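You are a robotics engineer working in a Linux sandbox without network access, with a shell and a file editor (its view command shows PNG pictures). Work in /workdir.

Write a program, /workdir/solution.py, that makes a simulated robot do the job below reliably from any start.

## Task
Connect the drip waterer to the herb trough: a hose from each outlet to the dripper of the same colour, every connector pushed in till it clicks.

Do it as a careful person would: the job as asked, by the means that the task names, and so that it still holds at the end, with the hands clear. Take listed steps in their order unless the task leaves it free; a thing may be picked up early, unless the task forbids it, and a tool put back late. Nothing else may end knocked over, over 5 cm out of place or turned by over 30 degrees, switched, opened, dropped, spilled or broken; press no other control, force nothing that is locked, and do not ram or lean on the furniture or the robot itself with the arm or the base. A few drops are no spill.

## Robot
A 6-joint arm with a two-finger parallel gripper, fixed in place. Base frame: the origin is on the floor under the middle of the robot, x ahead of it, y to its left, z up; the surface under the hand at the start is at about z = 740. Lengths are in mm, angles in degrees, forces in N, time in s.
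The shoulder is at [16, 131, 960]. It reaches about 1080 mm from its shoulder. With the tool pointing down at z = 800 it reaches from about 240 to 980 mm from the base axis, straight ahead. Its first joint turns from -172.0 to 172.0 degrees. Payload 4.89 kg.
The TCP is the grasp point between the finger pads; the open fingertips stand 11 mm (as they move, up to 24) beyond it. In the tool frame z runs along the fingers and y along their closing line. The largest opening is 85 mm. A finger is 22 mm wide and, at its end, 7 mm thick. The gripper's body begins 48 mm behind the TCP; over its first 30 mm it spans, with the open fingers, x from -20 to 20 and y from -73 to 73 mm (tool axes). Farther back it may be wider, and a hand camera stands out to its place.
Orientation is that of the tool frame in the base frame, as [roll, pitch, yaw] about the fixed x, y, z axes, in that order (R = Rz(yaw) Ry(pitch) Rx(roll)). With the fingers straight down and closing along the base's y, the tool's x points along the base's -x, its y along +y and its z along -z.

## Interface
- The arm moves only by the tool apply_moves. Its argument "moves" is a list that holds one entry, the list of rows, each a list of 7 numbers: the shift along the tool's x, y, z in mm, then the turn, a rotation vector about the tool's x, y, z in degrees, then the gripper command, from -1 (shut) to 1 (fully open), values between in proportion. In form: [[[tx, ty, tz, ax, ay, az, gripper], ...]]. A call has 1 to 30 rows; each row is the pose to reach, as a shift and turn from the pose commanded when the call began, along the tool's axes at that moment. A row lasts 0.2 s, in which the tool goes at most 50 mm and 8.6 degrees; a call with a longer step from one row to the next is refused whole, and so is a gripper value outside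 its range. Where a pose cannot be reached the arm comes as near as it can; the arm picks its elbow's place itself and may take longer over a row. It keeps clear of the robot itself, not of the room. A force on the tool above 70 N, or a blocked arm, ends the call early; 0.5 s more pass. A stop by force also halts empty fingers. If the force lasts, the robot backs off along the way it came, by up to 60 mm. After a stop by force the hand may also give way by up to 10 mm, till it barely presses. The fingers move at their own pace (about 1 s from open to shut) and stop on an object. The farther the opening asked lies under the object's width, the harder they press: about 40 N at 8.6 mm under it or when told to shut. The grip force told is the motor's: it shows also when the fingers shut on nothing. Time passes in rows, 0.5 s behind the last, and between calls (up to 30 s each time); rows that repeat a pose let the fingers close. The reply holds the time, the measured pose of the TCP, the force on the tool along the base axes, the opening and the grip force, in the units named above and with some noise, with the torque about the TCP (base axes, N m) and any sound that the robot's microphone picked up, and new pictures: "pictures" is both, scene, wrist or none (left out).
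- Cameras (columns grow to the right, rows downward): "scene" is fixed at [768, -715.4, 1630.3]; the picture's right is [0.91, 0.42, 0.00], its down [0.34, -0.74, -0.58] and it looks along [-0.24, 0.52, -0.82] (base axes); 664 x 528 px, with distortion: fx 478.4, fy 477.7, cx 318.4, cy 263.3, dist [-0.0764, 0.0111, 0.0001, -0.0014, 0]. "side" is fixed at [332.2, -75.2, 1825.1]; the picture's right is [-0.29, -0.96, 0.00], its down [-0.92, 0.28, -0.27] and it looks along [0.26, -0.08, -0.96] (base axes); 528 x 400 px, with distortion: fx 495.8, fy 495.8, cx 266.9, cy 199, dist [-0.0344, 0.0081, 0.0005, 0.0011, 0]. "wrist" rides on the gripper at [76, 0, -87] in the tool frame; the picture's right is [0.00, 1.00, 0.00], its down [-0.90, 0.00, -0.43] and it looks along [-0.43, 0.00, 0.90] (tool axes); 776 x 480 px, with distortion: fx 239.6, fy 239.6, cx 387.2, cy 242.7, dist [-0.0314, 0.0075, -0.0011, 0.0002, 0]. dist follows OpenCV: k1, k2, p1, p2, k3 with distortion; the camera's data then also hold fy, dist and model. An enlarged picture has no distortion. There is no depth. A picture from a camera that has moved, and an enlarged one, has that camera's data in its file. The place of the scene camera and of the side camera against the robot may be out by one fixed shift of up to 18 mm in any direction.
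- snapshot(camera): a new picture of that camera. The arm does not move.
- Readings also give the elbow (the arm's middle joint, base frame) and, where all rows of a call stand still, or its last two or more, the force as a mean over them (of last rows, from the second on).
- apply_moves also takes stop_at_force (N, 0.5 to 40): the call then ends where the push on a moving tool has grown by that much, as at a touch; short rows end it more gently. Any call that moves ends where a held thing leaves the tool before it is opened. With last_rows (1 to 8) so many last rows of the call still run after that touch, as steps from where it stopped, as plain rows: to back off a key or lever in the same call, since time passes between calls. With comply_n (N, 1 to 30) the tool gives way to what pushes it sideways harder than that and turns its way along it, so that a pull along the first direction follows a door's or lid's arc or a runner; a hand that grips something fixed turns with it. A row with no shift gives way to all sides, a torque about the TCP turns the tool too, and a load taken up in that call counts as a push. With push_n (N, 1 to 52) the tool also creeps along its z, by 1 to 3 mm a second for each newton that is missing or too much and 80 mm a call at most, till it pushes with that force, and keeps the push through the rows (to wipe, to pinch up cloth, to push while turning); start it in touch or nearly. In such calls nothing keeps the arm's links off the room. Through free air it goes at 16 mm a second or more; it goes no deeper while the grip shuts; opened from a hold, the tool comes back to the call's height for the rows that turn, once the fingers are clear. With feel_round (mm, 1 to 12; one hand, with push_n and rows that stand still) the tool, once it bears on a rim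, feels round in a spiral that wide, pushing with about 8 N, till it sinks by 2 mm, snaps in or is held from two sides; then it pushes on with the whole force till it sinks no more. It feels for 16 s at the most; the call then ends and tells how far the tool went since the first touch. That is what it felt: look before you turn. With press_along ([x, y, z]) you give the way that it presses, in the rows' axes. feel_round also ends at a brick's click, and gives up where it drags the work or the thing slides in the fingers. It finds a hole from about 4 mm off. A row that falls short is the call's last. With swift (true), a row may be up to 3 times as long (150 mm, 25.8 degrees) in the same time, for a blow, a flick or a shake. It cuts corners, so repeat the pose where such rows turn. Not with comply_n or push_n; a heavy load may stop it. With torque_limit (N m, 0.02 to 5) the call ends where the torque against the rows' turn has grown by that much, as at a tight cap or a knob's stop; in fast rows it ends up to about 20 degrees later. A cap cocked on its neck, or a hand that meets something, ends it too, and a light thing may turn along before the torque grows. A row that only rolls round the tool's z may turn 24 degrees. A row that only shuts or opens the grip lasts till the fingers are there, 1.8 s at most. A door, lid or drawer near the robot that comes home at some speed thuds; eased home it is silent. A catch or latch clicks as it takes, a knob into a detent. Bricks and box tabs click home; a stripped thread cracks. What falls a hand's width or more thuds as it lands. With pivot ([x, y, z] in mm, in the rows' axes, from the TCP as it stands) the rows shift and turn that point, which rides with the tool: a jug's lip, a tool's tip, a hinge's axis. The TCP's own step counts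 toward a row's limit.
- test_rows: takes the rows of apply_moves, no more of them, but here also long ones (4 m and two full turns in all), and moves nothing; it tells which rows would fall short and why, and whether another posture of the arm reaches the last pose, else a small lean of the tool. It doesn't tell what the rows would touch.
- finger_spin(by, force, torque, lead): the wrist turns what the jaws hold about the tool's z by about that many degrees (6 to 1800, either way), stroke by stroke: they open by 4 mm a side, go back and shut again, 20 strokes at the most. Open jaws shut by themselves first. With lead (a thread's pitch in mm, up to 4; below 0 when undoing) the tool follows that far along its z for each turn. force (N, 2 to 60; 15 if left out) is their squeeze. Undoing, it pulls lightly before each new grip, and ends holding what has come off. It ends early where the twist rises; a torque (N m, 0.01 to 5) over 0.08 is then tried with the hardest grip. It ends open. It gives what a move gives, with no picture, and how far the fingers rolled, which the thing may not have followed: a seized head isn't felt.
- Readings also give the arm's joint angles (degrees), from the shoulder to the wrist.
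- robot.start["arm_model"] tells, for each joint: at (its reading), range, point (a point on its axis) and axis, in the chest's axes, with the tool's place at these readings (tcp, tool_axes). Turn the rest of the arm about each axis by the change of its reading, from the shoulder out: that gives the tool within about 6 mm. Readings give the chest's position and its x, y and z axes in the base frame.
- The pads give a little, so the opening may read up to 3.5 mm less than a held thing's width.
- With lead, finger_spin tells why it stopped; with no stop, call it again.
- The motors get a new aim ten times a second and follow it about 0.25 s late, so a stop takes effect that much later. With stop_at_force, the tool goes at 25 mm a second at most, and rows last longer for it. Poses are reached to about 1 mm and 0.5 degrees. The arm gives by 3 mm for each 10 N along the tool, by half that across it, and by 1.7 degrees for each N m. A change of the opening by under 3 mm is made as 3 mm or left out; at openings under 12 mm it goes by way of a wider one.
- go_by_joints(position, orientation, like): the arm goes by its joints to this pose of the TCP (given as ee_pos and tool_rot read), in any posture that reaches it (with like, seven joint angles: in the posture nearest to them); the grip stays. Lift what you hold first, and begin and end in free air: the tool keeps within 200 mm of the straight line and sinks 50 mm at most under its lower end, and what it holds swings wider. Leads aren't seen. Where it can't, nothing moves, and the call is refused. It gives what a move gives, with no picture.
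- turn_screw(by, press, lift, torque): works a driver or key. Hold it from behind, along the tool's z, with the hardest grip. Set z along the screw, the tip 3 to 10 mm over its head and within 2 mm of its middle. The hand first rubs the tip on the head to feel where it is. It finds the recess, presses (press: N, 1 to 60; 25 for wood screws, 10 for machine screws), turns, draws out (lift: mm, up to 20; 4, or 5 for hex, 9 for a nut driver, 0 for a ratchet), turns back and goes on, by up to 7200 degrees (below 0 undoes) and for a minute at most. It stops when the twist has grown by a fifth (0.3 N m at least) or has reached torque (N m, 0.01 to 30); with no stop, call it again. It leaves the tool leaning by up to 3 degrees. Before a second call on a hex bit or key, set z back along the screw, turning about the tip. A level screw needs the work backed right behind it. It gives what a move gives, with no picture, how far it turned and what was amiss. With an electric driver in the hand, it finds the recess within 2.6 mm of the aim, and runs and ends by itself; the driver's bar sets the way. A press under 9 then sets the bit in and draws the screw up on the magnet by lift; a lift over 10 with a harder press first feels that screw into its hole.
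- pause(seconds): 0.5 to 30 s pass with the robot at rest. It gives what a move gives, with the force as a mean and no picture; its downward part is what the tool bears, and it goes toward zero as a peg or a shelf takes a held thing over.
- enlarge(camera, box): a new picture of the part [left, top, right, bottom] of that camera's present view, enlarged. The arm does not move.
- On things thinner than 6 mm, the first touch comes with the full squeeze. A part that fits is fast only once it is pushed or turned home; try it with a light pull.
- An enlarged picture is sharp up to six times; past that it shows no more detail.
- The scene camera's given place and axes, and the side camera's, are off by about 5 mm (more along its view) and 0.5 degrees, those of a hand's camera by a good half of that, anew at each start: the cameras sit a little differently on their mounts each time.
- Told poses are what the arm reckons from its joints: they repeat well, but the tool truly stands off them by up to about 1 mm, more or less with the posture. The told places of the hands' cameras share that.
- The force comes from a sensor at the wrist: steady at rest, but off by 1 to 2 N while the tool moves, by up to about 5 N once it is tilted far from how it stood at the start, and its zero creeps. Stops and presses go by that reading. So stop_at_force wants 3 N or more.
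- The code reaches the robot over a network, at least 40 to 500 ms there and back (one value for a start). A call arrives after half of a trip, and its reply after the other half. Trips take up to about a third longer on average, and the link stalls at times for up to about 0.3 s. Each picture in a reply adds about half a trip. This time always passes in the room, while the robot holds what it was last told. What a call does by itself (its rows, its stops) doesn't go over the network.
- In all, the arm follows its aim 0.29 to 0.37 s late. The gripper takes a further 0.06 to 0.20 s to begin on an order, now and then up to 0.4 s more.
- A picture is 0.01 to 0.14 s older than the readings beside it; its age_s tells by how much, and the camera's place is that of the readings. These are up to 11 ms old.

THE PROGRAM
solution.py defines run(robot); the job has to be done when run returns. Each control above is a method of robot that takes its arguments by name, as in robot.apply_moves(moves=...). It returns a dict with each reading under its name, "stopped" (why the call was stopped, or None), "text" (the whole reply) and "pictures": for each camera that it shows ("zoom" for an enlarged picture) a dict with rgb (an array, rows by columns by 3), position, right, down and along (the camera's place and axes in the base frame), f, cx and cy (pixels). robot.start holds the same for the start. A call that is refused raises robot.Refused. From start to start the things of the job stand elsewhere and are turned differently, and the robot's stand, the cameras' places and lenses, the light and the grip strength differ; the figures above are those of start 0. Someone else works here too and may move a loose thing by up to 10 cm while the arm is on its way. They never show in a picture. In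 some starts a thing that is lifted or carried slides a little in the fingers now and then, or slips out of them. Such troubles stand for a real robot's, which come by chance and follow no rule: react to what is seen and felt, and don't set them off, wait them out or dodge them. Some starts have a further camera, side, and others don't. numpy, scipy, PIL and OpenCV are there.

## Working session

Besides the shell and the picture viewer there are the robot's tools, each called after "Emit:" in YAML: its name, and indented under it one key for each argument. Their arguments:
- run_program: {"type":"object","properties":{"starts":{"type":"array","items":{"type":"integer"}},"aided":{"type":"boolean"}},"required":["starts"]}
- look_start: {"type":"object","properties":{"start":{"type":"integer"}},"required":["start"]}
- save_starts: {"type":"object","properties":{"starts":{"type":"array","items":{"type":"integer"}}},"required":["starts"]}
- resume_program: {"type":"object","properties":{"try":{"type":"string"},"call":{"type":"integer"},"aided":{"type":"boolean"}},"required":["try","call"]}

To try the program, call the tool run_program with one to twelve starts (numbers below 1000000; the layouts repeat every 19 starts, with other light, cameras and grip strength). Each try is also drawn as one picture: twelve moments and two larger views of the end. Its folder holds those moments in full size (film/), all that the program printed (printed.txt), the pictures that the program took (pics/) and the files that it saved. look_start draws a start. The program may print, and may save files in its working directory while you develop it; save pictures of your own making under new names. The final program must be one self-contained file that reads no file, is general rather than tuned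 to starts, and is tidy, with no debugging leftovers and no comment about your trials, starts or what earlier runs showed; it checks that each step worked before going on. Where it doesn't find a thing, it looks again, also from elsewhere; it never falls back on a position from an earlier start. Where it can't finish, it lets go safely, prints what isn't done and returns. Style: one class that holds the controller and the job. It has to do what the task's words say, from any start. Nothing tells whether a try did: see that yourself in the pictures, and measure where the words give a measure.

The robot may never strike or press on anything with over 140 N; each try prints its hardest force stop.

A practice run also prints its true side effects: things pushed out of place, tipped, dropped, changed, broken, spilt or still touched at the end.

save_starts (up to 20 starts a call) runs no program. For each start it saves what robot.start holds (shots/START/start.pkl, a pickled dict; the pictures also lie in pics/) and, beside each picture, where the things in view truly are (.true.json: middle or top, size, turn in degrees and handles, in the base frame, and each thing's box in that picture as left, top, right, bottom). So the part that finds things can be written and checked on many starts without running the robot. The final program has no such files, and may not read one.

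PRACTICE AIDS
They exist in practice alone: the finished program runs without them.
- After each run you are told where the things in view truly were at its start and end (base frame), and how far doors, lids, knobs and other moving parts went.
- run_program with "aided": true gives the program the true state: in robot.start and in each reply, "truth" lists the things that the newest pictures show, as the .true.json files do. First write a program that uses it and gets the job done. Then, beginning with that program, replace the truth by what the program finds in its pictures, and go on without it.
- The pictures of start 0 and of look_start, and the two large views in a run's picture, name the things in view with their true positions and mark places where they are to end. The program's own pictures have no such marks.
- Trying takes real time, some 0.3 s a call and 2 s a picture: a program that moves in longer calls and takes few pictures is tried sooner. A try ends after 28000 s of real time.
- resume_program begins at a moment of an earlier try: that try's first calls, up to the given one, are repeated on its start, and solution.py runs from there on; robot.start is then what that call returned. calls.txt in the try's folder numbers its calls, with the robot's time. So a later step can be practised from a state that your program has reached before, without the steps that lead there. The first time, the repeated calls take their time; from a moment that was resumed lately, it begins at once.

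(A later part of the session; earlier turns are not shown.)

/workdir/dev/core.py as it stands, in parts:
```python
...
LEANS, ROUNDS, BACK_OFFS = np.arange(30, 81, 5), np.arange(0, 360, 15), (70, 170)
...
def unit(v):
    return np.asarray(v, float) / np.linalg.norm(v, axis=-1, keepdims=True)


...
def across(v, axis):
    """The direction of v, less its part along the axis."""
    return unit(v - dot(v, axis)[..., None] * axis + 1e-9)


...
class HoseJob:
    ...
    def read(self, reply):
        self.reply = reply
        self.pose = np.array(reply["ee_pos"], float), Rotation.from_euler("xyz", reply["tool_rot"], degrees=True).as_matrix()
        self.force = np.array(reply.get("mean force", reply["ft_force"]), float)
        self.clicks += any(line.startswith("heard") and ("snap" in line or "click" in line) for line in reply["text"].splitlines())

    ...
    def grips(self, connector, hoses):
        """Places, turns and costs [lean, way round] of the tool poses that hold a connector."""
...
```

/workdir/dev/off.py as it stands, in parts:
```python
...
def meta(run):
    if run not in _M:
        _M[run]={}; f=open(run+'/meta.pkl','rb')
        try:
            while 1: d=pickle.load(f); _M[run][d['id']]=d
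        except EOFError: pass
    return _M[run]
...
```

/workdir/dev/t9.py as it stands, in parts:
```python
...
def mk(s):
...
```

```bash
cd /workdir; cat > dev/lg.sh <<'E'
# lg.sh run [from] [to]
grep -v '^ ' $1/log.txt | grep -v ' survey \| cands ' | sed -n "${2:-1},${3:-999}p" | cut -c1-${W:-210}
E
sh dev/lg.sh runs/010_start3
```

```text
#53 t74 spares [(-27, 365, 758, 408), (-27, 325, 758, 408), (-27, 205, 758, 408), (-27, 285, 758, 408), (-27, 405, 758, 408), (-27, 245, 758, 408)]
#90 t128 spares [(-27, 365, 758, 408), (-27, 325, 758, 408), (-27, 205, 758, 408), (-27, 285, 758, 408), (-27, 405, 758, 408), (-27, 245, 758, 408), (-27, -220, 758, 408), (-27, -351, 757, 408), (-27, -310, 757
#90 t128 PLAN1 [ 162 -141  838] from [ -27 -220  758] lean 40 h -2 flop -92 cost 34
#100 t164 held [-2.2 -0.5 23.6] lean 41.4 dtip [ 0.9 -0.7 -0.6] met 0.95 err [ 0. -1.  2.] tilt 90
#105 t175 held [-3.4 -0.4 23.9] lean 42.6 dtip [-0.8  0.2 -0.1] met 0.95 err [-0. -1.  2.] tilt 0
#115 t191 CLICK after 11 calls
#163 t255 trace 402 [[162, -141, 876], [175, -164, 935], [189, -216, 972], [199, -273, 979], [189, -260, 919], [179, -234, 859], [167, -220, 797]]
#163 t255 B [ 164 -215  774] tilt 13 dir 122 err [ 1. -2.  2.] tilt 14
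#163 t255 PLAN2 [  1 -41 836] lean 40 g 18 h -17 cost 8
#173 t290 held [ 1.5 -0.  18.7] lean 41.7 dtip [ 1.   0.1 -1.7] met 0.64 err [-0. -1.  3.] tilt 14
#178 t300 held [ 1.6 -0.6 19.4] lean 41.6 dtip [ 1.1 -0.6 -1. ] met 0.68 err [-0. -1.  2.] tilt 1
#187 t314 CLICK after 10 calls
#215 t349 inspect [[0, 1, 0, 0, 0], [0, 1, 0, 0, 0]] [0 1 0 0 0] {1: (408, [87, -81, 1027])}
#215 t349 PLAN1 [  1  39 836] from [-27 205 758] lean 45 h -2 flop 88 cost 49
#225 t374 held [-2.1 -0.5 23.5] lean 45.1 dtip [ 0.6 -0.6 -0.5] met 0.91 err [ 1. -1.  2.] tilt 90
#230 t385 held [-3.7 -0.5 23.5] lean 45.3 dtip [-1.5  0.   0. ] met 0.95 err [-1. -1.  2.] tilt 1
#239 t399 CLICK after 10 calls
#287 t456 trace 408 [[2, 40, 880], [17, 70, 934], [37, 123, 965], [48, 179, 956], [46, 148, 900], [50, 114, 845], [51, 83, 787]]
#287 t456 B [ 56  73 773] tilt 28 dir -78 err [ 2. -1.  1.] tilt 28
#287 t456 PLAN2 [162 -71 838] lean 30 g 101 h 43 cost inf
#287 t456 TROUBLE <run_path>.Trouble: the free end of a hose cannot be taken
#312 t503 inspect [[0, 1, 0, 1, 0], [0, 1, 0, 0, 0]] [0 1 0 0 0] {1: (408, [88, -81, 1028]), 3: (414, [47, 177, 960])}
#358 t568 trace 408 [[2, 40, 880], [18, 70, 934], [37, 123, 965], [47, 178, 955], [46, 147, 900], [49, 114, 844], [51, 82, 787]]
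#358 t568 B [ 55  73 772] tilt 29 dir -76 err [ 1. -1.  1.] tilt 28
#358 t568 PLAN2 [162 -71 838] lean 30 g 101 h 43 cost inf
#358 t568 TROUBLE <run_path>.Trouble: the free end of a hose cannot be taken
#384 t616 inspect [[0, 1, 0, 1, 0], [0, 1, 0, 0, 0]] [0 1 0 0 0] {1: (408, [87, -81, 1028]), 3: (438, [47, 181, 948])}
#429 t672 trace 402 [[1, 40, 874], [15, 66, 930], [35, 118, 964], [48, 177, 960], [46, 150, 904], [50, 116, 848], [52, 84, 791]]
#429 t672 B [ 55  73 772] tilt 28 dir -77 err [ 1. -1.  1.] tilt 28
#429 t672 PLAN2 [162 -71 838] lean 30 g 102 h 43 cost inf
#429 t672 TROUBLE <run_path>.Trouble: the free end of a hose cannot be taken
#454 t715 inspect [[0, 1, 0, 1, 0], [0, 1, 0, 0, 0]] [0 1 0 0 0] {1: (408, [87, -81, 1028]), 3: (414, [47, 177, 961])}
#499 t772 trace 402 [[1, 39, 874], [15, 66, 930], [35, 117, 964], [48, 176, 960], [46, 150, 904], [49, 116, 849], [52, 85, 791]]
#499 t772 B [ 55  73 773] tilt 28 dir -77 err [ 1. -1.  1.] tilt 28
#499 t772 PLAN2 [162 -71 838] lean 30 g 102 h 43 cost inf
#499 t772 TROUBLE <run_path>.Trouble: the free end of a hose cannot be taken
#524 t809 inspect [[0, 1, 0, 1, 0], [0, 1, 0, 0, 0]] [0 1 0 0 0] {1: (408, [87, -81, 1028]), 3: (414, [47, 177, 959])}
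#569 t868 trace 402 [[1, 40, 874], [15, 66, 930], [35, 117, 964], [48, 176, 961], [45, 151, 904], [49, 116, 849], [48, 88, 790]]
#569 t868 B [ 56  73 772] tilt 28 dir -80 err [ 1. -1.  1.] tilt 28
#569 t868 PLAN2 [162 -71 838] lean 30 g 99 h 43 cost inf
#569 t868 TROUBLE <run_path>.Trouble: the free end of a hose cannot be taken
#595 t911 inspect [[0, 1, 0, 1, 0], [0, 1, 0, 0, 0]] [0 1 0 0 0] {1: (414, [86, -81, 1030]), 3: (414, [48, 177, 960])}
#640 t974 trace 408 [[2, 40, 880], [17, 70, 934], [36, 123, 965], [48, 179, 955], [45, 147, 899], [50, 113, 844], [48, 85, 785]]
#640 t974 B [ 55  73 772] tilt 28 dir -77 err [ 1. -1.  0.] tilt 28
#640 t974 PLAN2 [162 -71 838] lean 30 g 102 h 43 cost inf
#640 t974 TROUBLE <run_path>.Trouble: the free end of a hose cannot be taken
#665 t1012 inspect [[0, 1, 0, 1, 0], [0, 1, 0, 0, 0]] [0 1 0 0 0] {1: (408, [87, -81, 1028]), 3: (438, [48, 179, 949])}
#665 t1012 PLAN1 [  1 -81 836] from [ -27 -310  757] lean 40 h -2 flop -92 cost -15
#675 t1040 held [-2.6 -0.5 23.4] lean 40.6 dtip [ 1.1 -0.2 -1.1] met 0.86 err [-0. -1.  2.] tilt 90
#680 t1051 held [-4.  -0.5 23.5] lean 40.8 dtip [-1.4  0.2 -0. ] met 0.86 err [-1. -0.  3.] tilt 0
#689 t1065 CLICK after 10 calls
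#749 t1137 trace 402 [[2, -80, 874], [14, -102, 933], [28, -154, 971], [37, -212, 980], [29, -199, 920], [22, -172, 860], [14, -158, 796]]
#749 t1137 B [  13 -154  774] tilt 12 dir 109 err [ 1. -2.  2.] tilt 12
#749 t1137 PLAN2 [162  -1 838] lean 45 g 16 h -2 cost 28
#759 t1174 held [ 1.2 -0.4 19.5] lean 45.6 dtip [ 0.3 -1.3 -1.5] met 0.91 err [-1. -1.  2.] tilt 12
#765 t1189 held [ 1.1 -0.3 19.4] lean 45.2 dtip [-0.1  0.2  0. ] met 0.95 err [-0. -1.  2.] tilt 0
#775 t1205 CLICK after 11 calls
#803 t1240 inspect [[1, 1, 0, 1, 0], [1, 1, 0, 0, 0]] [1 1 0 0 0] {0: (408, [41, 65, 972]), 1: (408, [89, -78, 1028]), 3: (414, [49, 176, 959])}
#803 t1240 PLAN1 [  1  79 836] from [-27 285 758] lean 40 h -2 flop 88 cost 36
#810 t1264 TROUBLE <run_path>.Trouble: a connector is no longer where it was seen
#838 t1299 inspect [[1, 1, 0, 1, 0], [1, 1, 0, 0, 0]] [1 1 0 0 0] {0: (408, [40, 65, 973]), 1: (408, [89, -78, 1029]), 3: (414, [48, 178, 960])}
#863 t1330 spares [(-26, 365, 758, 408), (-27, 325, 757, 408), (-26, 405, 758, 408), (-26, 294, 758, 408)]
#863 t1330 PLAN1 [  1  79 836] from [-26 294 758] lean 50 h -2 flop 88 cost 35
#873 t1364 held [-1.1 -0.4 22.7] lean 49.6 dtip [ 0.4 -0.1 -1. ] met 0.95 err [ 1. -2.  2.] tilt 90
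#878 t1375 held [-2.6 -0.4 23.4] lean 51.0 dtip [-1.2 -0.1  0.3] met 1.00 err [-0. -1.  2.] tilt 1
#887 t1390 CLICK after 10 calls
#935 t1452 trace 408 [[1, 80, 880], [13, 108, 937], [24, 160, 973], [33, 218, 968], [27, 192, 911], [22, 166, 852], [15, 144, 790]]
#935 t1452 B [ 15 138 773] tilt 25 dir -93 err [ 1. -1.  1.] tilt 18
#935 t1452 PLAN2 [162  69 838] lean 40 g -41 h -32 cost 52
#945 t1484 held [ 0.7 -0.8 18.9] lean 43.0 dtip [ 0.3 -0.5 -1.9] met 0.73 err [ 0. -0.  2.] tilt 24
#951 t1498 held [ 0.7 -0.3 18.4] lean 42.7 dtip [-0.1  0.4 -0.4] met 0.77 err [ 0. -1.  2.] tilt 1
#961 t1514 CLICK after 11 calls
#989 t1547 inspect [[1, 1, 0, 1, 1], [1, 1, 0, 0, 1]] [1 1 0 0 1] {0: (408, [45, 64, 974]), 1: (408, [90, -77, 1029]), 3: (438, [32, 202, 871]), 4: (408, [82, 30, 1034])}
#989 t1547 PLAN1 [162 139 838] from [-26 365 758] lean 45 h -2 flop 88 cost 55
#999 t1579 held [-2.1 -0.4 23.7] lean 45.2 dtip [ 0.5 -1.1 -0.7] met 1.00 err [ 1. -2.  2.] tilt 90
#1004 t1590 held [-4.2 -0.7 24.3] lean 46.5 dtip [-1.7 -0.1  0.2] met 1.00 err [ 0. -1.  2.] tilt 1
#1014 t1606 CLICK after 11 calls
#1062 t1666 trace 402 [[162, 140, 876], [175, 165, 934], [189, 215, 972], [197, 275, 974], [194, 254, 916], [193, 229, 856], [190, 207, 794]]
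#1062 t1666 B [192 200 773] tilt 17 dir -79 err [ 1. -2.  1.] tilt 17
#1062 t1666 PLAN2 [  1  -1 836] lean 35 g -68 h -2 cost 34
#1072 t1699 held [-0.2  0.1 17.7] lean 35.9 dtip [-0.  -0.2 -2.1] met 0.73 err [ 0. -0.  2.] tilt 17
#1078 t1715 held [-0.2 -0.7 18. ] lean 37.1 dtip [ 0.4 -0.7 -0. ] met 0.68 err [-0. -1.  2.] tilt 1
#1087 t1729 CLICK after 10 calls
#1115 t1764 inspect [[1, 1, 1, 1, 1], [1, 1, 1, 0, 1]] [1 1 1 0 1] {0: (408, [40, 73, 952]), 1: (414, [89, -79, 1029]), 2: (408, [131, 3, 989]), 3: (438, [32, 204, 872]), 4: (408, [83, 28, 1033])}
#1115 t1764 END 9 4 cpu 317
```

View /workdir/runs/010_start3/film.png

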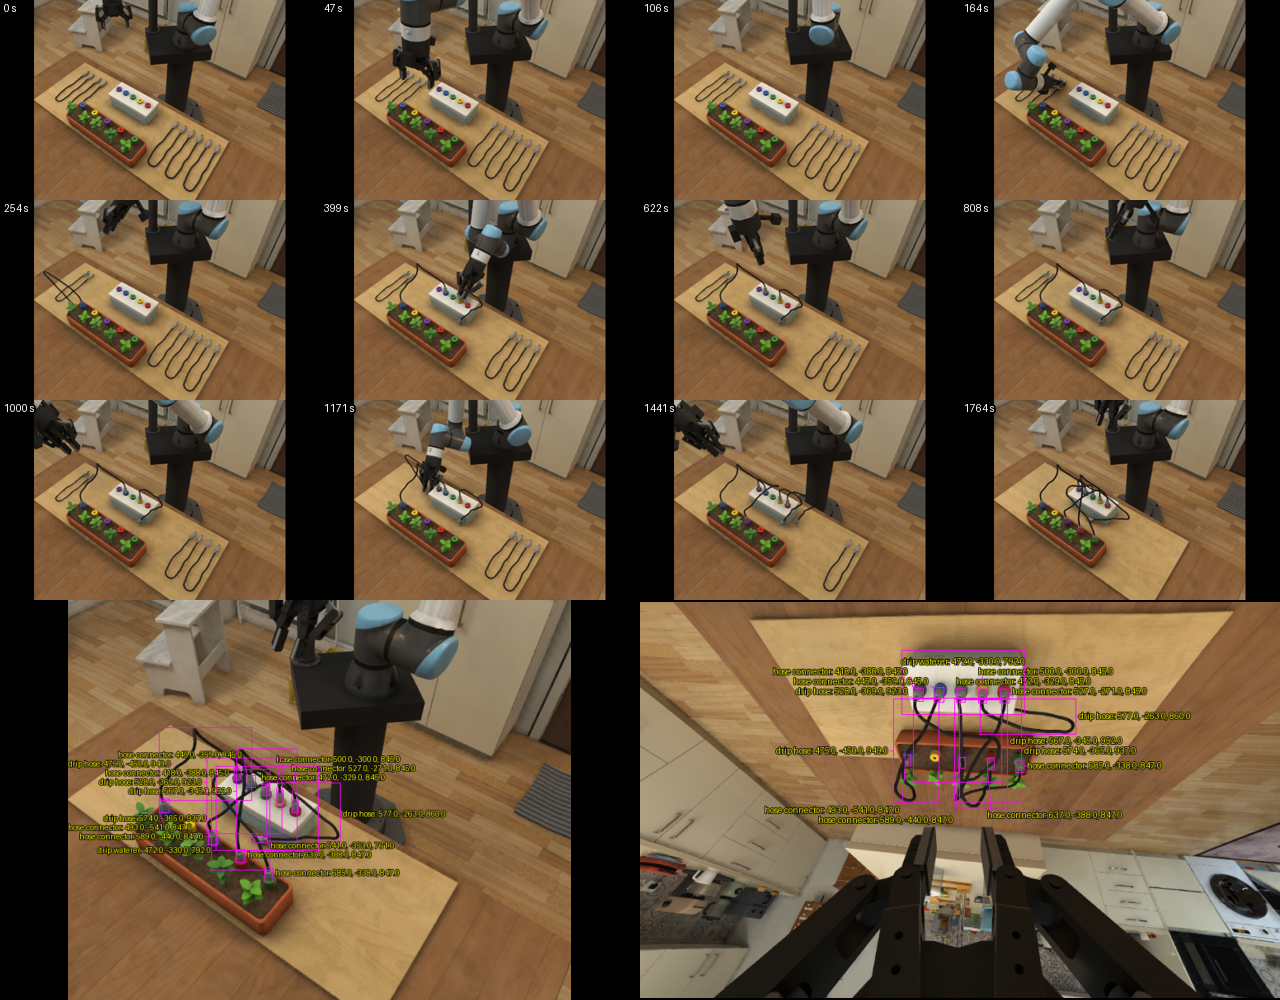

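```bash
cd /workdir; W=170 sh dev/lg.sh runs/010_start0 3 34; echo; W=170 sh dev/lg.sh runs/010_start13 3 16
```

```text
#78 t114 PLAN1 [ 161 -139  837] from [ -29 -219  758] lean 40 h -17 flop -107 cost 35
#89 t152 held [-2.6  0.7 23.3] lean 41.3 dtip [-0.1  0.3 -0.6] met 1.00 err [-0.  1.  1.] tilt 90
#94 t162 held [-4.7  0.6 22.8] lean 41.9 dtip [-2.  -0.1 -0.7] met 0.86 err [-1.  1. -0.] tilt 0
#104 t177 CLICK after 11 calls
#153 t242 trace 402 [[161, -140, 875], [165, -165, 934], [162, -220, 969], [153, -278, 972], [156, -259, 912], [165, -229, 855], [171, -209, 792]]
#153 t242 B [ 174 -204  775] tilt 19 dir 59 err [-0.  1.  3.] tilt 19
#153 t242 PLAN2 [  0 -39 835] lean 40 g 25 h -17 cost 23
#163 t278 held [ 2.7  0.9 20.2] lean 40.5 dtip [ 3.   1.4 -0. ] met 0.73 err [-1.  1.  1.] tilt 19
#168 t287 held [ 2.9  0.1 20.7] lean 41.9 dtip [ 0.6 -0.7  0.2] met 0.73 err [-0.  1.  0.] tilt 1
#177 t300 CLICK after 10 calls
#205 t332 inspect [[0, 1, 0, 0, 0], [0, 1, 0, 0, 0]] [0 1 0 0 0] {1: (408, [90, -75, 1029])}
#205 t332 PLAN1 [  0  41 836] from [-29 247 760] lean 40 h 178 flop 88 cost 44
#215 t358 held [-2.6  0.9 23.1] lean 40.7 dtip [-1.4  1.5  0.5] met 1.00 err [-1.  1.  1.] tilt 90
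#221 t374 held [-5.   0.3 23. ] lean 41.0 dtip [-2.3 -0.9 -0.2] met 1.00 err [-1.  0.  1.] tilt 1
#230 t387 CLICK after 10 calls
#278 t446 trace 396 [[0, 41, 868], [-27, 21, 871], [15, 19, 828], [75, 26, 814], [59, 79, 783], [29, 135, 769], [-2, 192, 759]]
#278 t446 B [-12 213 759] tilt 90 dir 117 err [-0.  2.  2.] tilt 90
#278 t446 PLAN2 [161 -69 837] lean 65 g 117 h 28 cost 32
#288 t481 held [-0.2 -0.2 22.8] lean 62.8 dtip [-2.1 -0.6  1.7] met 0.82 err [-1. -0.  0.] tilt 90
#294 t498 held [-2.1  0.8 22.2] lean 65.3 dtip [-1.5  1.8 -1.5] met 0.77 err [-1.  1.  2.] tilt 3
#339 t562 held [-3.9  0.5 24.8] lean 58.9 dtip [-3.  -0.8  4.9] met 0.86 err [2. 2. 2.] tilt 2
#377 t610 held [ 0.1  0.9 27.1] lean 31.6 dtip [-3.6 -0.1 10. ] met 0.73 err [ 3.  3. -3.] tilt 10
#384 t620 TROUBLE <run_path>.Trouble: a socket is no longer where it was seen
#419 t670 inspect [[0, 1, 0, 1, 0], [0, 1, 0, 0, 0]] [0 1 0 0 0] {1: (402, [65, -84, 959]), 3: (48, [-3, 39, 891])}
#489 t755 trace 36 [[-11, 34, 900]]
#489 t755 TROUBLE <run_path>.Trouble: the free end of a hose was not found
#514 t781 inspect [[0, 1, 0, 1, 0], [0, 1, 0, 0, 0]] [0 1 0 0 0] {1: (402, [66, -82, 960]), 3: (42, [-2, 40, 886])}
#590 t877 trace 36 [[-9, 34, 900]]
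#590 t877 TROUBLE <run_path>.Trouble: the free end of a hose was not found
#615 t905 inspect [[0, 1, 0, 1, 0], [0, 1, 0, 0, 0]] [0 1 0 0 0] {1: (408, [67, -80, 959]), 3: (48, [-3, 39, 891])}
#686 t995 trace 36 [[-9, 34, 900]]
#686 t995 TROUBLE <run_path>.Trouble: the free end of a hose was not found

#73 t118 PLAN1 [ 162 -141  837] from [ -28 -220  759] lean 55 h -19 flop -109 cost 45
#83 t152 held [-5.3  0.1 28.4] lean 54.6 dtip [-1.  -1.  -0.9] met 0.86 err [0. 1. 2.] tilt 90
#84 t155 TROUBLE <run_path>.Trouble: a connector was lost or stopped on its way
#112 t193 inspect [[0, 0, 0, 0, 0], [0, 0, 0, 0, 0]] [0 0 0 0 0] {}
#137 t226 spares [(-28, 284, 759, 408), (-28, 364, 759, 408), (-29, 404, 758, 408), (-26, 204, 762, 408), (-28, 244, 759, 408), (-28, 324, 759, 408)]
#158 t277 spares [(-28, 284, 759, 408), (-28, 364, 759, 408), (-29, 404, 758, 408), (-26, 204, 762, 408), (-28, 244, 759, 408), (-28, 324, 759, 408), (-28, -260, 758, 408
#158 t277 PLAN1 [ 162 -141  837] from [ -28 -224  758] lean 70 h 11 flop -79 cost 45
#168 t310 held [ 0.3  0.  21.7] lean 68.6 dtip [-1.7 -0.   0.4] met 0.86 err [ 1. -0.  1.] tilt 90
#173 t321 held [ 0.4  0.1 21.5] lean 73.2 dtip [ 0.7  0.1 -1.9] met 1.00 err [-1. -0.  1.] tilt 5
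#183 t338 CLICK after 11 calls
#208 t380 trace 6 [[178, -227, 837]]
#208 t380 TROUBLE <run_path>.Trouble: a place could not be looked at
#233 t411 inspect [[0, 0, 0, 0, 0], [0, 1, 0, 0, 0]] [0 0 0 0 0] {1: (162, [178, -166, 939])}
#256 t452 trace 156 [[165, -143, 893], [181, -175, 945], [202, -228, 978]]
```

```bash
cd /workdir; grep -E '^ +\.?#(21[5-9]|22[0-9]|23[0-4]|28[89]|29[0-9]|30[0-9]|31[0-2]) ' runs/010_start0/log.txt | cut -c1-130; echo; grep -E '^ +\.?#(8[1-7]) ' runs/010_start13/log.txt | cut -c1-250; grep -E '^ +\.?#(20[0-9]) ' runs/010_start13/log.txt | cut -c1-150; grep survey runs/010_start13/log.txt | head -12
cat > dev/wt.py <<'E'
exec(open('/workdir/dev/off.py').read())
for run in sys.argv[1:]:
    last={}
    for i,d in meta(run).items():
        for t in d['truth'] or []:
            if 'hose' not in t['name']:
                c=np.array(t['centre'])
                if t['name'] not in last or np.linalg.norm(c-last[t['name']])>1.5: print(run,i,t['name'],c,t['yaw']); last[t['name']]=c
E
python3 dev/wt.py runs/010_start13 runs/010_start0 | head -20
```

```text
  .#216 t361.9 p [532.4   4.  895.1] F [-2.1, 1.9, 0.1] w 14.0 q [-11  34   0  85  69 100  -8] 
  .#217 t368.7 p [ 547.2 -139.   899.6] F [-0.2, 0.5, -2.0] w 14.0 q [-24  15   0 111 120 106 106] 
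  .#218 t371.6 p [ 567.8 -201.   894. ] F [-2.0, 1.5, 0.3] w 14.0 q [-28  36   0  80  78 108 156] 
  .#219 t372.5 p [ 567.7 -201.   894.1] F [-2.06, 1.58, 0.02] w 14.0 q [-28  36   0  80  78 108 156] 
  .#220 t373.6 p [ 567.7 -201.   894.1] F [-2.05, 1.65, 0.01] w 14.0 q [-28  36   0  80  78 108 156] 
   #222 t376.6 p [ 569.3 -201.5  874.7] F [-2.29, 1.33, 0.66] w 14.0 q [-28  37   0  80  80 108 157] 
   #223 t377.9 p [ 569.6 -201.7  872.6] F [-1.78, 1.39, 0.46] w 14.0 q [-28  37   0  80  80 108 157] 
   #224 t379.2 p [ 569.5 -201.9  871.2] F [-1.45, -0.79, 2.42] w 14.0 q [-28  38   0  80  80 108 157] 
   #225 t380.5 p [ 569.6 -202.1  869.7] F [-1.82, -1.47, 5.76] w 14.0 q [-28  38   0  80  80 108 157] 
   #226 t381.9 p [ 569.7 -202.1  867.5] F [-1.84, -1.82, 7.12] w 14.0 q [-28  38   0  80  81 108 157] 
   #227 t383.2 p [ 569.8 -202.1  866.5] F [-2.05, -1.23, 9.62] w 14.0 q [-28  38   0  80  80 108 157] 
   #228 t384.5 p [ 569.8 -202.3  866. ] F [-2.58, -0.52, 12.77] w 14.0 q [-28  38   0  80  80 108 157] 
   #229 t385.8 p [ 569.7 -202.2  864.9] F [-3.0, -0.38, 17.66] w 14.0 q [-28  38   0  80  80 108 158] 
   #230 t387.2 p [ 569.7 -202.2  860.8] F [-2.45, -1.14, 11.9] w 14.0 q [-28  38   0  80  81 108 157] ['heard: snap']
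  .#231 t388.3 p [ 569.7 -202.2  860.8] F [-1.8, 0.8, 0.9] w 14.0 q [-28  38   0  80  81 108 157] 
  .#232 t390.2 p [ 569.7 -202.2  860.8] F [-1.97, 1.56, 0.69] w 29.6 q [-28  38   0  80  81 108 157] 
  .#233 t392.2 p [ 615.8 -201.9  913.5] F [-2.2, 2.3, -1.1] w 29.6 q [-26  41   0  67  70 107 159] 
  .#234 t393.7 p [ 616.8 -201.6 1083.1] F [-2.8, 2.1, -0.8] w 29.6 q [-26  38   0  47  47 107 159] 
  .#289 t486.5 p [ 538.6  -39.  1061.6] F [-0.2, 1.2, 0.7] w 14.4 q [-28   6   0  93  78  77  30] 
  .#290 t492.4 p [ 695.9 -316.2 1052. ] F [2.3, 1.7, 1.4] w 14.4 q [-56  23   0  98 130  28 -81] 
  .#291 t494.0 p [ 696.3 -316.7  946.1] F [3.5, 2.0, 3.8] w 14.4 q [-56  32   0 103 143  28 -81] 
  .#292 t497.1 p [ 695.8 -317.4  891.3] F [3.0, 2.9, 4.0] w 14.4 q [-56  38   0 104 150  28 -81] 
  .#293 t498.2 p [ 695.9 -317.3  891.4] F [3.05, 2.83, 4.01] w 14.4 q [-56  38   0 104 150  28 -81] 
   #295 t501.0 p [ 696.1 -318.   869.7] F [2.95, 2.19, 5.61] w 14.4 q [-56  41   0 104 153  25 -83] 
   #296 t502.3 p [ 696.4 -318.1  867.4] F [2.66, 0.86, 6.2] w 14.4 q [-56  42   0 104 154  25 -83] 
   #297 t503.7 p [ 696.2 -318.9  866.7] F [3.63, 0.38, 9.06] w 14.4 q [-56  42   0 104 154  25 -83] 
   #298 t505.0 p [ 696.3 -318.8  865.6] F [2.46, 0.0, 10.65] w 14.0 q [-56  42   0 104 154  25 -83] 
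   #299 t506.3 p [ 696.4 -319.   864.4] F [2.19, 0.23, 12.75] w 14.0 q [-56  42   0 104 154  25 -83] 
   #300 t507.6 p [ 696.1 -318.9  862.6] F [3.12, 0.4, 14.07] w 14.0 q [-56  42   0 104 155  25 -83] 
   #301 t509.0 p [ 696.1 -319.   861.8] F [5.06, 1.57, 17.57] w 14.0 q [-56  43   0 104 155  24 -83] 
   #302 t510.3 p [ 696.1 -318.9  861.3] F [2.74, 1.44, 21.05] w 14.0 q [-56  43   0 104 155  24 -84] 
   #303 t511.6 p [ 696.1 -318.9  860.5] F [2.3, 2.13, 25.53] w 14.0 q [-56  43   0 104 155  24 -84] 
   #304 t513.0 p [ 695.9 -318.6  859.4] F [1.52, 2.96, 29.24] w 14.0 q [-57  43   0 104 156  24 -84] 
   #305 t514.3 p [ 695.8 -318.6  859.2] F [0.88, 3.29, 33.44] w 14.0 q [-57  43   0 104 156  24 -84] 
   #306 t515.6 p [ 695.7 -318.6  859. ] F [0.88, 4.04, 37.84] w 14.0 q [-57  43   0 104 156  23 -84] 
   #307 t517.8 p [ 696.7 -318.7  859.9] F [0.89, -0.75, 8.52] w 14.0 q [-56  42   0 104 155  25 -83] 
   #308 t519.1 p [ 696.7 -318.7  859.9] F [-0.35, -0.43, 12.11] w 14.0 q [-56  43   0 104 155  25 -83] 
   #309 t520.4 p [ 696.6 -318.8  859.7] F [-0.8, 0.38, 18.55] w 14.0 q [-56  43   0 104 155  25 -83] 
   #310 t521.7 p [ 696.5 -318.8  859.6] F [-0.93, 1.12, 24.12] w 14.0 q [-56  43   0 104 155  24 -84] 
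   #311 t523.0 p [ 696.4 -318.8  859.4] F [-1.08, 2.03, 29.0] w 14.0 q [-56  43   0 104 156  24 -84] 
   #312 t524.4 p [ 696.1 -318.7  859.5] F [-1.36, 2.77, 33.84] w 14.0 q [-56  43   0 104 156  24 -84] 

  .#81 t149.5 p [ 687.7 -451.3  782.9] F [-0.8, 0.8, -0.9] w 29.5 q [-36  64   0  46  90 123 -30] 
  .#82 t151.8 p [ 688.2 -451.6  784.7] F [-1.61, 1.14, 2.0] w 11.5 q [-36  64   0  46  89 123 -30] 
   #84 t154.6 p [ 688.  -451.1  812.8] F [-1.2, 1.1, -1.0] w 0.0 q [-36  62   0  45  87 123 -30] ['stopped in row 3: the held thing left the tool; the commanded pose is now the measured one']
  .#85 t155.9 p [ 688.  -451.1  812.9] F [-1.16, 1.08, -0.94] w 0.0 q [-36  63   0  45  87 123 -30] 
  .#86 t158.0 p [ 688.  -451.1  812.9] F [-1.14, 1.09, -0.95] w 30.0 q [-36  62   0  45  87 123 -30] 
  .#87 t160.2 p [ 726.6 -432.4  868.4] F [-1.1, 0.8, -0.8] w 30.0 q [-34  66   0  29  73 122 -27] 
  .#200 t371.6 p [ 694.  -516.2 1171.2] F [0.8, 0.1, 0.2] w 29.5 q [ -57   40    0   37   83   61 -119] 
  .#201 t373.8 p [ 693.3 -516.9 1171.6] F [0.73, 0.05, 0.23] w 29.5 q [ -57   40    0   37   83   61 -119] 
  .#204 t375.9 p [ 693.3 -516.9 1171.7] F [0.91, 0.0, 0.2] w 29.5 q [ -57   40    0   37   83   61 -119] 
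  .#205 t378.9 p [ 825.1 -184.2 1158.1] F [0.3, -1.0, -0.7] w 29.5 q [-15  33   0  56 108 118 -22] 
  .#206 t380.3 p [ 825.1 -184.3 1158.2] F [0.22, -0.76, -0.7] w 29.5 q [-15  33   0  56 108 118 -23] 
  .#209 t382.4 p [ 825.1 -184.3 1158.2] F [0.25, -0.77, -0.71] w 29.5 q [-15  33   0  56 108 118 -23] 
#53 t78 survey [ -1 295 758] 5
#73 t118 survey [   0 -295  758] 4
#112 t193 survey [ 81   0 882] 5
#137 t226 survey [ -1 295 758] 5
#158 t277 survey [   0 -295  758] 4
#198 t365 survey [ 170 -184  866] 3
#233 t411 survey [ 81   0 882] 5
#246 t437 survey [ 182 -184  866] 3
#281 t484 survey [ 81   0 882] 5
#293 t507 survey [ 183 -172  866] 3
#328 t555 survey [ 81   0 882] 5
#340 t578 survey [ 183 -173  866] 3
runs/010_start13 4 drip waterer [ 687. -237.  792.] -86.0
runs/010_start13 28 herb trough [ 871. -223.  822.] -86.0
runs/010_start13 606 herb trough [ 869. -224.  822.] -86.0
runs/010_start13 1326 drip waterer [ 695. -213.  792.] -79.0
runs/010_start13 1475 herb trough [ 867. -224.  822.] -86.0
runs/010_start13 3993 drip waterer [ 682. -166.  807.] -86.0
runs/010_start13 4001 drip waterer [ 682. -162.  792.] -86.0
runs/010_start13 4419 drip waterer [ 682. -165.  792.] -85.0
runs/010_start13 5326 herb trough [ 869. -223.  822.] -87.0
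runs/010_start13 5330 drip waterer [ 680. -164.  792.] -85.0
runs/010_start0 4 drip waterer [ 552. -243.  792.] -88.0
runs/010_start0 28 herb trough [ 737. -238.  822.] -88.0
runs/010_start0 160 potting board [ 627. -241.  745.] -88.0
```

```bash
cd /workdir; grep -vE '^  \.' runs/010_start13/log.txt | awk -F'[# ]+' '{n=$2+0; if ((n>1180 && n<1330) || (n>3930 && n<4002)) print}' | grep -v 'survey\|cands' | cut -c1-220; grep -E '^ +\.?#(130[0-9]|131[0-9]|39[78][0-9]) ' runs/010_start13/log.txt | cut -c1-100 | awk 'NR%2'; cat > dev/t10.py <<'E'
exec(open('/workdir/dev/t9.py').read().split("if __name__")[0])
j,W,u,v,P=mk(3); j.filled[0,1]=True; S=j.sockets[0,1]; hd=lambda a:int(round(np.degrees(np.arctan2(a@v,a@u))))
for b in (120,100,80,60,40,0):
    out=f'v{b:4d} '
    for a in (58,66,74,82,90,100):
        B=P(a,b,772); f=across(B-S,Z); ax=unit(-Z-.36*f); p,R,c=j.grips((B,ax),[]); k=np.unravel_index(c.argmin(),c.shape)
        out+=f' | u{a} n{np.isfinite(c).sum():3d} c{c.min():3.0f} l{LEANS[k[0]]} g{hd(R[k][:,2]):4d}'
    print(out)
E
python3 dev/t10.py
```

```text
#1201 t2012 inspect [[1, 0, 0, 1, 0], [0, 0, 0, 0, 0]] [0 0 0 0 0] {0: (438, [119, -178, 957]), 3: (408, [-80, -58, 792])}
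#1241 t2071 trace 408 [[2, -81, 879], [29, -100, 934], [74, -137, 964], [118, -174, 965], [100, -184, 904], [76, -198, 844], [63, -227, 786]]
#1241 t2071 B [  59 -236  771] tilt 31 dir -113 err [-0.  0. -1.] tilt 30
#1241 t2071 PLAN2 [161   0 838] lean 55 g -3 h -4 cost -76
#1251 t2104 held [-0.5 -0.5 19.4] lean 50.5 dtip [-3.2 -0.6 -0.9] met 0.77 err [-1.  0.  1.] tilt 29
#1256 t2114 held [-0.8  0.4 19.4] lean 50.7 dtip [-0.3  0.8  0. ] met 0.73 err [-1.  0.  1.] tilt 0
   #1257 t2117.7 p [ 831.5 -225.1  874.2] F [1.01, 0.18, 1.19] w 14.5 q [-33  44   0  97 187  65 -22] 
   #1258 t2119.2 p [ 831.5 -224.9  872.4] F [1.01, 0.49, 2.14] w 14.5 q [-33  45   0  97 187  65 -22] 
   #1259 t2120.7 p [ 831.4 -224.8  872.3] F [0.49, 0.72, 6.87] w 14.5 q [-33  45   0  97 188  65 -22] 
   #1260 t2122.2 p [ 831.2 -224.8  872.2] F [0.28, 0.9, 10.48] w 14.5 q [-33  45   0  97 188  65 -22] 
   #1261 t2123.3 p [ 831.4 -225.   874.2] F [1.0, 0.3, 1.1] w 14.5 q [-33  44   0  97 187  65 -22] 
   #1262 t2124.8 p [ 831.1 -225.3  891.9] F [0.5, -0.8, 0.2] w 14.5 q [-34  43   0  97 185  65 -22] 
   #1263 t2126.0 p [ 831.1 -225.3  891.7] F [0.64, -0.78, 0.2] w 14.5 q [-34  43   0  97 185  65 -22] 
#1264 t2126 held [-0.9  0.5 19.7] lean 50.8 dtip [-0.   0.1  0.2] met 0.82 err [-1.  0.  1.] tilt 0
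   #1265 t2129.3 p [ 832.3 -225.4  875.1] F [0.83, 0.6, 1.41] w 14.5 q [-33  44   0  97 187  65 -22] 
   #1266 t2130.8 p [ 832.4 -225.3  873.1] F [1.01, 0.53, 1.27] w 14.5 q [-33  45   0  97 187  65 -22] 
   #1267 t2132.2 p [ 832.  -225.4  872.2] F [0.78, 0.47, 5.0] w 14.5 q [-33  45   0  97 188  65 -22] 
   #1268 t2133.7 p [ 831.8 -225.3  872.1] F [0.39, 0.68, 8.28] w 14.5 q [-33  45   0  97 188  65 -22] 
   #1269 t2135.2 p [ 831.7 -225.3  872. ] F [0.24, 0.78, 11.72] w 14.5 q [-33  45   0  97 188  65 -22] 
   #1270 t2136.5 p [ 831.8 -225.4  874.9] F [1.0, 0.4, 1.3] w 14.5 q [-33  44   0  97 187  65 -22] 
   #1271 t2138.0 p [ 830.5 -225.2  875. ] F [0.8, 0.29, 1.44] w 14.5 q [-33  44   0  97 187  65 -22] 
   #1272 t2139.5 p [ 830.4 -225.1  873.1] F [0.83, 0.25, 1.48] w 14.5 q [-33  44   0  97 187  65 -22] 
   #1273 t2141.0 p [ 830.3 -225.1  872.3] F [0.55, 0.53, 4.89] w 14.5 q [-34  45   0  97 188  65 -22] 
   #1274 t2142.5 p [ 830.2 -225.1  872.3] F [0.3, 0.66, 8.61] w 14.5 q [-34  45   0  97 188  65 -22] 
   #1275 t2144.0 p [ 830.1 -225.1  872.2] F [0.29, 0.75, 12.35] w 14.5 q [-34  45   0  98 189  65 -22] 
   #1276 t2145.3 p [ 830.2 -225.1  874.3] F [1.1, 0.4, 0.9] w 14.5 q [-34  44   0  97 187  65 -22] 
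   #1277 t2146.8 p [ 834.1 -225.1  874.6] F [0.46, -0.24, 0.74] w 14.5 q [-33  45   0  97 187  65 -22] 
   #1278 t2148.3 p [ 834.  -224.9  872.3] F [0.67, 0.0, 1.08] w 14.5 q [-33  45   0  97 187  65 -22] 
   #1279 t2149.8 p [ 833.9 -224.9  872.2] F [0.49, 0.28, 4.58] w 14.5 q [-33  45   0  97 188  65 -22] 
   #1280 t2151.2 p [ 833.7 -224.9  872.2] F [0.18, 0.54, 7.85] w 14.5 q [-33  45   0  97 188  65 -22] 
   #1281 t2152.8 p [ 833.6 -224.9  872. ] F [0.02, 0.63, 11.04] w 14.0 q [-33  45   0  97 188  65 -22] 
   #1282 t2154.1 p [ 833.7 -225.1  874.3] F [0.8, -0.2, 1.1] w 14.0 q [-33  45   0  97 187  65 -22] 
   #1283 t2155.6 p [ 830.9 -226.2  875.2] F [0.95, 0.3, 1.22] w 14.0 q [-34  44   0  97 187  65 -22] 
   #1284 t2157.1 p [ 830.8 -226.   872.8] F [0.92, 0.59, 1.25] w 14.0 q [-34  45   0  97 187  65 -22] 
   #1285 t2158.6 p [ 830.6 -226.   872.2] F [0.84, 0.65, 4.29] w 14.0 q [-34  45   0  97 188  65 -22] 
   #1286 t2160.2 p [ 830.5 -225.9  872.1] F [0.43, 0.89, 7.93] w 14.0 q [-34  45   0  97 188  65 -22] 
   #1287 t2161.7 p [ 830.6 -226.   872.1] F [-3.4, 1.73, 12.01] w 14.0 q [-34  45   0  97 188  65 -22] 
   #1288 t2163.0 p [ 830.6 -226.   874.3] F [0.6, 0.3, 1.0] w 14.0 q [-34  44   0  97 187  65 -22] 
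   #1289 t2164.5 p [ 830.8 -223.2  874.3] F [0.64, -0.35, 0.84] w 14.0 q [-33  44   0  97 187  65 -22] 
   #1290 t2166.1 p [ 830.7 -223.4  872.4] F [0.79, 0.11, 1.12] w 14.0 q [-33  45   0  97 188  65 -22] 
   #1291 t2167.6 p [ 830.6 -223.4  872.3] F [0.51, 0.47, 4.45] w 14.0 q [-33  45   0  97 188  65 -22] 
   #1292 t2169.0 p [ 830.5 -223.4  872.2] F [0.22, 0.64, 8.01] w 14.0 q [-33  45   0  97 188  65 -22] 
   #1293 t2170.5 p [ 830.4 -223.4  872.1] F [0.27, 0.78, 11.96] w 14.0 q [-33  45   0  98 189  65 -22] 
   #1294 t2171.8 p [ 830.9 -223.5  874.1] F [0.5, 0.0, 0.7] w 14.0 q [-33  44   0  97 187  65 -22] 
   #1295 t2173.3 p [ 832.8 -225.7  874.3] F [0.61, 0.24, 1.43] w 14.0 q [-33  45   0  97 187  65 -22] 
   #1296 t2174.8 p [ 832.9 -225.8  872.6] F [0.64, 0.2, 1.35] w 14.0 q [-33  45   0  97 187  65 -22] 
   #1297 t2176.3 p [ 832.8 -225.8  872.5] F [0.38, 0.23, 4.56] w 14.0 q [-33  45   0  97 188  65 -22] 
   #1298 t2177.9 p [ 832.6 -225.7  872.4] F [0.01, 0.49, 8.1] w 14.0 q [-33  45   0  97 188  65 -22] 
   #1299 t2179.3 p [ 832.5 -225.7  872.3] F [-0.12, 0.68, 11.65] w 14.0 q [-33  45   0  97 188  65 -22] 
   #1300 t2180.6 p [ 832.4 -225.7  874.3] F [0.7, 0.4, 0.9] w 14.0 q [-33  45   0  97 187  65 -22] 
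   #1301 t2182.2 p [ 832.7 -223.   874.3] F [0.51, -0.7, 0.97] w 14.0 q [-33  44   0  97 187  65 -22] 
   #1302 t2183.7 p [ 832.6 -222.9  872.3] F [0.51, -0.43, 1.17] w 14.0 q [-33  45   0  97 187  65 -22] 
   #1303 t2185.2 p [ 832.4 -222.9  872.3] F [0.24, -0.01, 4.47] w 14.0 q [-33  45   0  97 188  65 -22] 
   #1304 t2186.7 p [ 832.3 -222.9  872.2] F [-0.04, 0.2, 7.83] w 14.0 q [-33  45   0  97 188  65 -22] 
   #1305 t2188.2 p [ 832.2 -222.8  872.1] F [-0.08, 0.36, 11.47] w 14.0 q [-33  45   0  97 188  65 -22] 
   #1306 t2189.5 p [ 832.4 -223.1  874.3] F [0.5, 0.0, 0.9] w 14.0 q [-33  44   0  97 187  65 -22] 
   #1307 t2191.0 p [ 832.  -224.8  892.9] F [0.2, -1.2, 0.0] w 14.0 q [-34  43   0  97 185  64 -22] 
   #1308 t2192.3 p [ 832.1 -224.7  892.8] F [0.28, -1.19, -0.08] w 14.0 q [-34  43   0  97 185  64 -22] 
#1309 t2192 held [-1.6  0.2 20.8] lean 49.7 dtip [-1.1  0.   1.4] met 1.00 err [-1. -0.  1.] tilt 2
   #1310 t2195.6 p [ 828.2 -226.   874.8] F [0.71, 0.3, 1.31] w 14.0 q [-33  44   0  97 186  66 -23] 
   #1311 t2197.2 p [ 828.2 -226.   873.1] F [0.82, 0.48, 1.3] w 14.0 q [-33  44   0  97 186  66 -23] 
   #1312 t2198.7 p [ 827.3 -226.   872.1] F [-1.34, 0.78, 3.53] w 14.0 q [-33  44   0  98 186  66 -23] 
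   #1313 t2200.1 p [ 827.3 -225.9  870.2] F [0.35, 0.74, 5.99] w 14.0 q [-34  44   0  98 187  66 -23] 
   #1314 t2201.7 p [ 827.1 -226.1  869.3] F [-1.09, 2.04, 8.13] w 14.0 q [-34  44   0  98 187  65 -23] 
   #1315 t2203.2 p [ 827.1 -225.9  867.5] F [0.63, 0.44, 8.39] w 14.0 q [-34  45   0  98 187  65 -23] 
   #1316 t2204.7 p [ 827.1 -226.2  866.7] F [-1.53, 2.0, 12.19] w 14.0 q [-34  45   0  98 188  65 -23] 
   #1317 t2206.3 p [ 827.  -225.9  866. ] F [-2.74, 1.76, 14.84] w 14.0 q [-34  45   0  98 188  65 -23] 
   #1318 t2207.8 p [ 826.8 -226.   865.6] F [-0.06, 0.81, 17.57] w 14.0 q [-34  45   0  98 188  65 -23] 
   #1319 t2209.2 p [ 827.1 -226.1  861.3] F [-0.49, 2.2, 15.44] w 14.0 q [-34  45   0  98 188  65 -23] ['heard: snap']
#1319 t2209 CLICK after 64 calls
   #1323 t2216.5 p [ 772.9 -225.6 1086.6] F [1.0, -0.1, 0.2] w 29.5 q [-37  19   0 100 164  63 -26] ['heard: pop, thud']
   #1324 t2220.4 p [ 750.  -289.7 1122.5] F [-0.4, 0.5, 0.7] w 29.5 q [-36  37   0  43  77  82  69] ['heard: thud']
#3933 t6150 spares [(-29, 342, 759, 408), (6, 279, 758, 408), (37, 17, 837, 414), (122, 41, 763, 414), (10, 66, 840, 420), (72, -17, 764, 438), (18, -57, 850, 414)]
#3953 t6177 spares [(-29, 342, 759, 408), (6, 279, 758, 408), (37, 17, 837, 414), (122, 41, 763, 414), (10, 66, 840, 420), (72, -17, 764, 438), (18, -57, 850, 414)]
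#3973 t6208 spares [(-29, 342, 759, 408), (6, 279, 758, 408), (37, 17, 837, 414), (122, 41, 763, 414), (10, 66, 840, 420), (72, -17, 764, 438), (18, -57, 850, 414)]
#3978 t6214 PLAN1 [  0   0 836] from [ 18 -57 850] lean 30 h 101 flop 11 cost -57
#3988 t6235 held [ 8.  -0.9 13.9] lean 47.9 dtip [13.6  0.4 -9.6] met 0.55 err [ 6. -8.  3.] tilt 3
#3993 t6242 held [ 3.5 -1.  18.6] lean 3.2 dtip [-6.6 -1.6  2.6] met 0.59 err [ 2. -2.  1.] tilt 5
   #3994 t6245.8 p [ 689.1 -246.4  877.2] F [-2.38, 2.94, -0.32] w 14.5 q [ -39   42    0   69   86   73 -148] ['heard: pop']
   #3995 t6247.4 p [ 689.  -246.6  876.2] F [-2.62, 2.96, 1.95] w 14.5 q [ -39   43    0   69   86   73 -148] 
   #3996 t6248.8 p [ 689.  -246.7  876.2] F [-3.23, 3.67, 7.46] w 14.5 q [ -39   43    0   69   86   73 -148] 
   #3997 t6250.4 p [ 689.1 -246.8  876.2] F [-3.98, 4.45, 12.49] w 14.5 q [ -39   43    0   69   86   73 -148] 
   #3998 t6251.5 p [ 688.3 -245.7  876.7] F [-2.1, 2.4, -0.3] w 14.5 q [ -39   42    0   69   86   73 -148] 
   #3999 t6252.9 p [ 688.8 -246.4  895.5] F [-2.2, 3.1, -1.1] w 14.5 q [ -39   42    0   68   84   73 -148] 
   #4000 t6254.2 p [ 688.8 -246.4  895.5] F [-2.24, 3.08, -1.05] w 14.5 q [ -39   42    0   68   84   73 -148] 
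#4001 t6254 held [ 2.5 -0.8 17.7] lean 33.8 dtip [ 3.9  0.1 -2.1] met 0.77 err [ 1. -2.  2.] tilt 5
   #1300 t2180.6 p [ 832.4 -225.7  874.3] F [0.7, 0.4, 0.9] w 14.0 q [-33  45   0  97 187  65 -22] 
   #1302 t2183.7 p [ 832.6 -222.9  872.3] F [0.51, -0.43, 1.17] w 14.0 q [-33  45   0  97 187  65 -2
   #1304 t2186.7 p [ 832.3 -222.9  872.2] F [-0.04, 0.2, 7.83] w 14.0 q [-33  45   0  97 188  65 -22
   #1306 t2189.5 p [ 832.4 -223.1  874.3] F [0.5, 0.0, 0.9] w 14.0 q [-33  44   0  97 187  65 -22] 
   #1308 t2192.3 p [ 832.1 -224.7  892.8] F [0.28, -1.19, -0.08] w 14.0 q [-34  43   0  97 185  64 -
   #1311 t2197.2 p [ 828.2 -226.   873.1] F [0.82, 0.48, 1.3] w 14.0 q [-33  44   0  97 186  66 -23]
   #1313 t2200.1 p [ 827.3 -225.9  870.2] F [0.35, 0.74, 5.99] w 14.0 q [-34  44   0  98 187  66 -23
   #1315 t2203.2 p [ 827.1 -225.9  867.5] F [0.63, 0.44, 8.39] w 14.0 q [-34  45   0  98 187  65 -23
   #1317 t2206.3 p [ 827.  -225.9  866. ] F [-2.74, 1.76, 14.84] w 14.0 q [-34  45   0  98 188  65 -
   #1319 t2209.2 p [ 827.1 -226.1  861.3] F [-0.49, 2.2, 15.44] w 14.0 q [-34  45   0  98 188  65 -2
  .#3971 t6208.3 p [ 895.4   11.  1162.4] F [-1.9, 2.24, -0.24] w 30.0 q [ -4  47   0  24  84 106  3
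  .#3975 t6212.6 p [ 864.  -237.  1164.7] F [-1.2, 1.9, -0.2] w 30.0 q [-25  39   0  41 100  92   5]
  .#3979 t6217.6 p [ 863.8 -237.3 1164.5] F [-1.18, 2.17, 0.01] w 30.0 q [-25  39   0  41 100  92   
  .#3981 t6224.4 p [ 728.8 -332.2  945.1] F [-2.5, 3.1, -0.5] w 30.0 q [ -41   57    0   32   60   7
  .#3983 t6227.1 p [ 728.6 -332.3  926.7] F [-2.73, 2.84, 0.15] w 30.0 q [ -41   57    0   35   63  
  .#3986 t6232.9 p [ 713.4 -301.5  865.9] F [-2.5, 2.7, -0.2] w 30.0 q [ -40   53    0   51   76   7
  .#3989 t6238.1 p [ 713.7 -300.6  892.9] F [-3.1, 4.3, -11.2] w 14.8 q [ -40   52    0   49   73   
v 120  | u58 n  3 c  8 l40 g -92 | u66 n 11 c  3 l30 g  12 | u74 n 17 c  1 l35 g  16 | u82 n 25 c  1 l40 g -68 | u90 n 28 c  1 l40 g  15 | u100 n 27 c  1 l40 g  12
v 100  | u58 n  0 cinf l30 g  46 | u66 n  0 cinf l30 g  42 | u74 n  3 c  8 l30 g -26 | u82 n  7 c  2 l35 g -20 | u90 n 14 c  1 l35 g   2 | u100 n 20 c  1 l40 g   4
v  80  | u58 n  0 cinf l30 g  35 | u66 n  0 cinf l30 g  31 | u74 n  1 c 15 l30 g -37 | u82 n  4 c  2 l30 g -39 | u90 n 15 c  1 l35 g  -7 | u100 n 19 c  1 l40 g  -5
v  60  | u58 n  0 cinf l30 g  19 | u66 n  0 cinf l30 g  17 | u74 n  1 c 11 l30 g -23 | u82 n  4 c  2 l30 g -25 | u90 n 17 c  1 l35 g -19 | u100 n 19 c  1 l40 g -16
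v  40  | u58 n  0 cinf l30 g   0 | u66 n  0 cinf l30 g   0 | u74 n  1 c  7 l30 g   0 | u82 n  6 c  2 l35 g   0 | u90 n 18 c  1 l40 g   0 | u100 n 16 c  1 l40 g -27
v   0  | u58 n  0 cinf l30 g -34 | u66 n  0 cinf l30 g -31 | u74 n  0 cinf l30 g -28 | u82 n  3 c  2 l30 g  40 | u90 n 11 c  1 l35 g  33 | u100 n 12 c  1 l40 g   6
```

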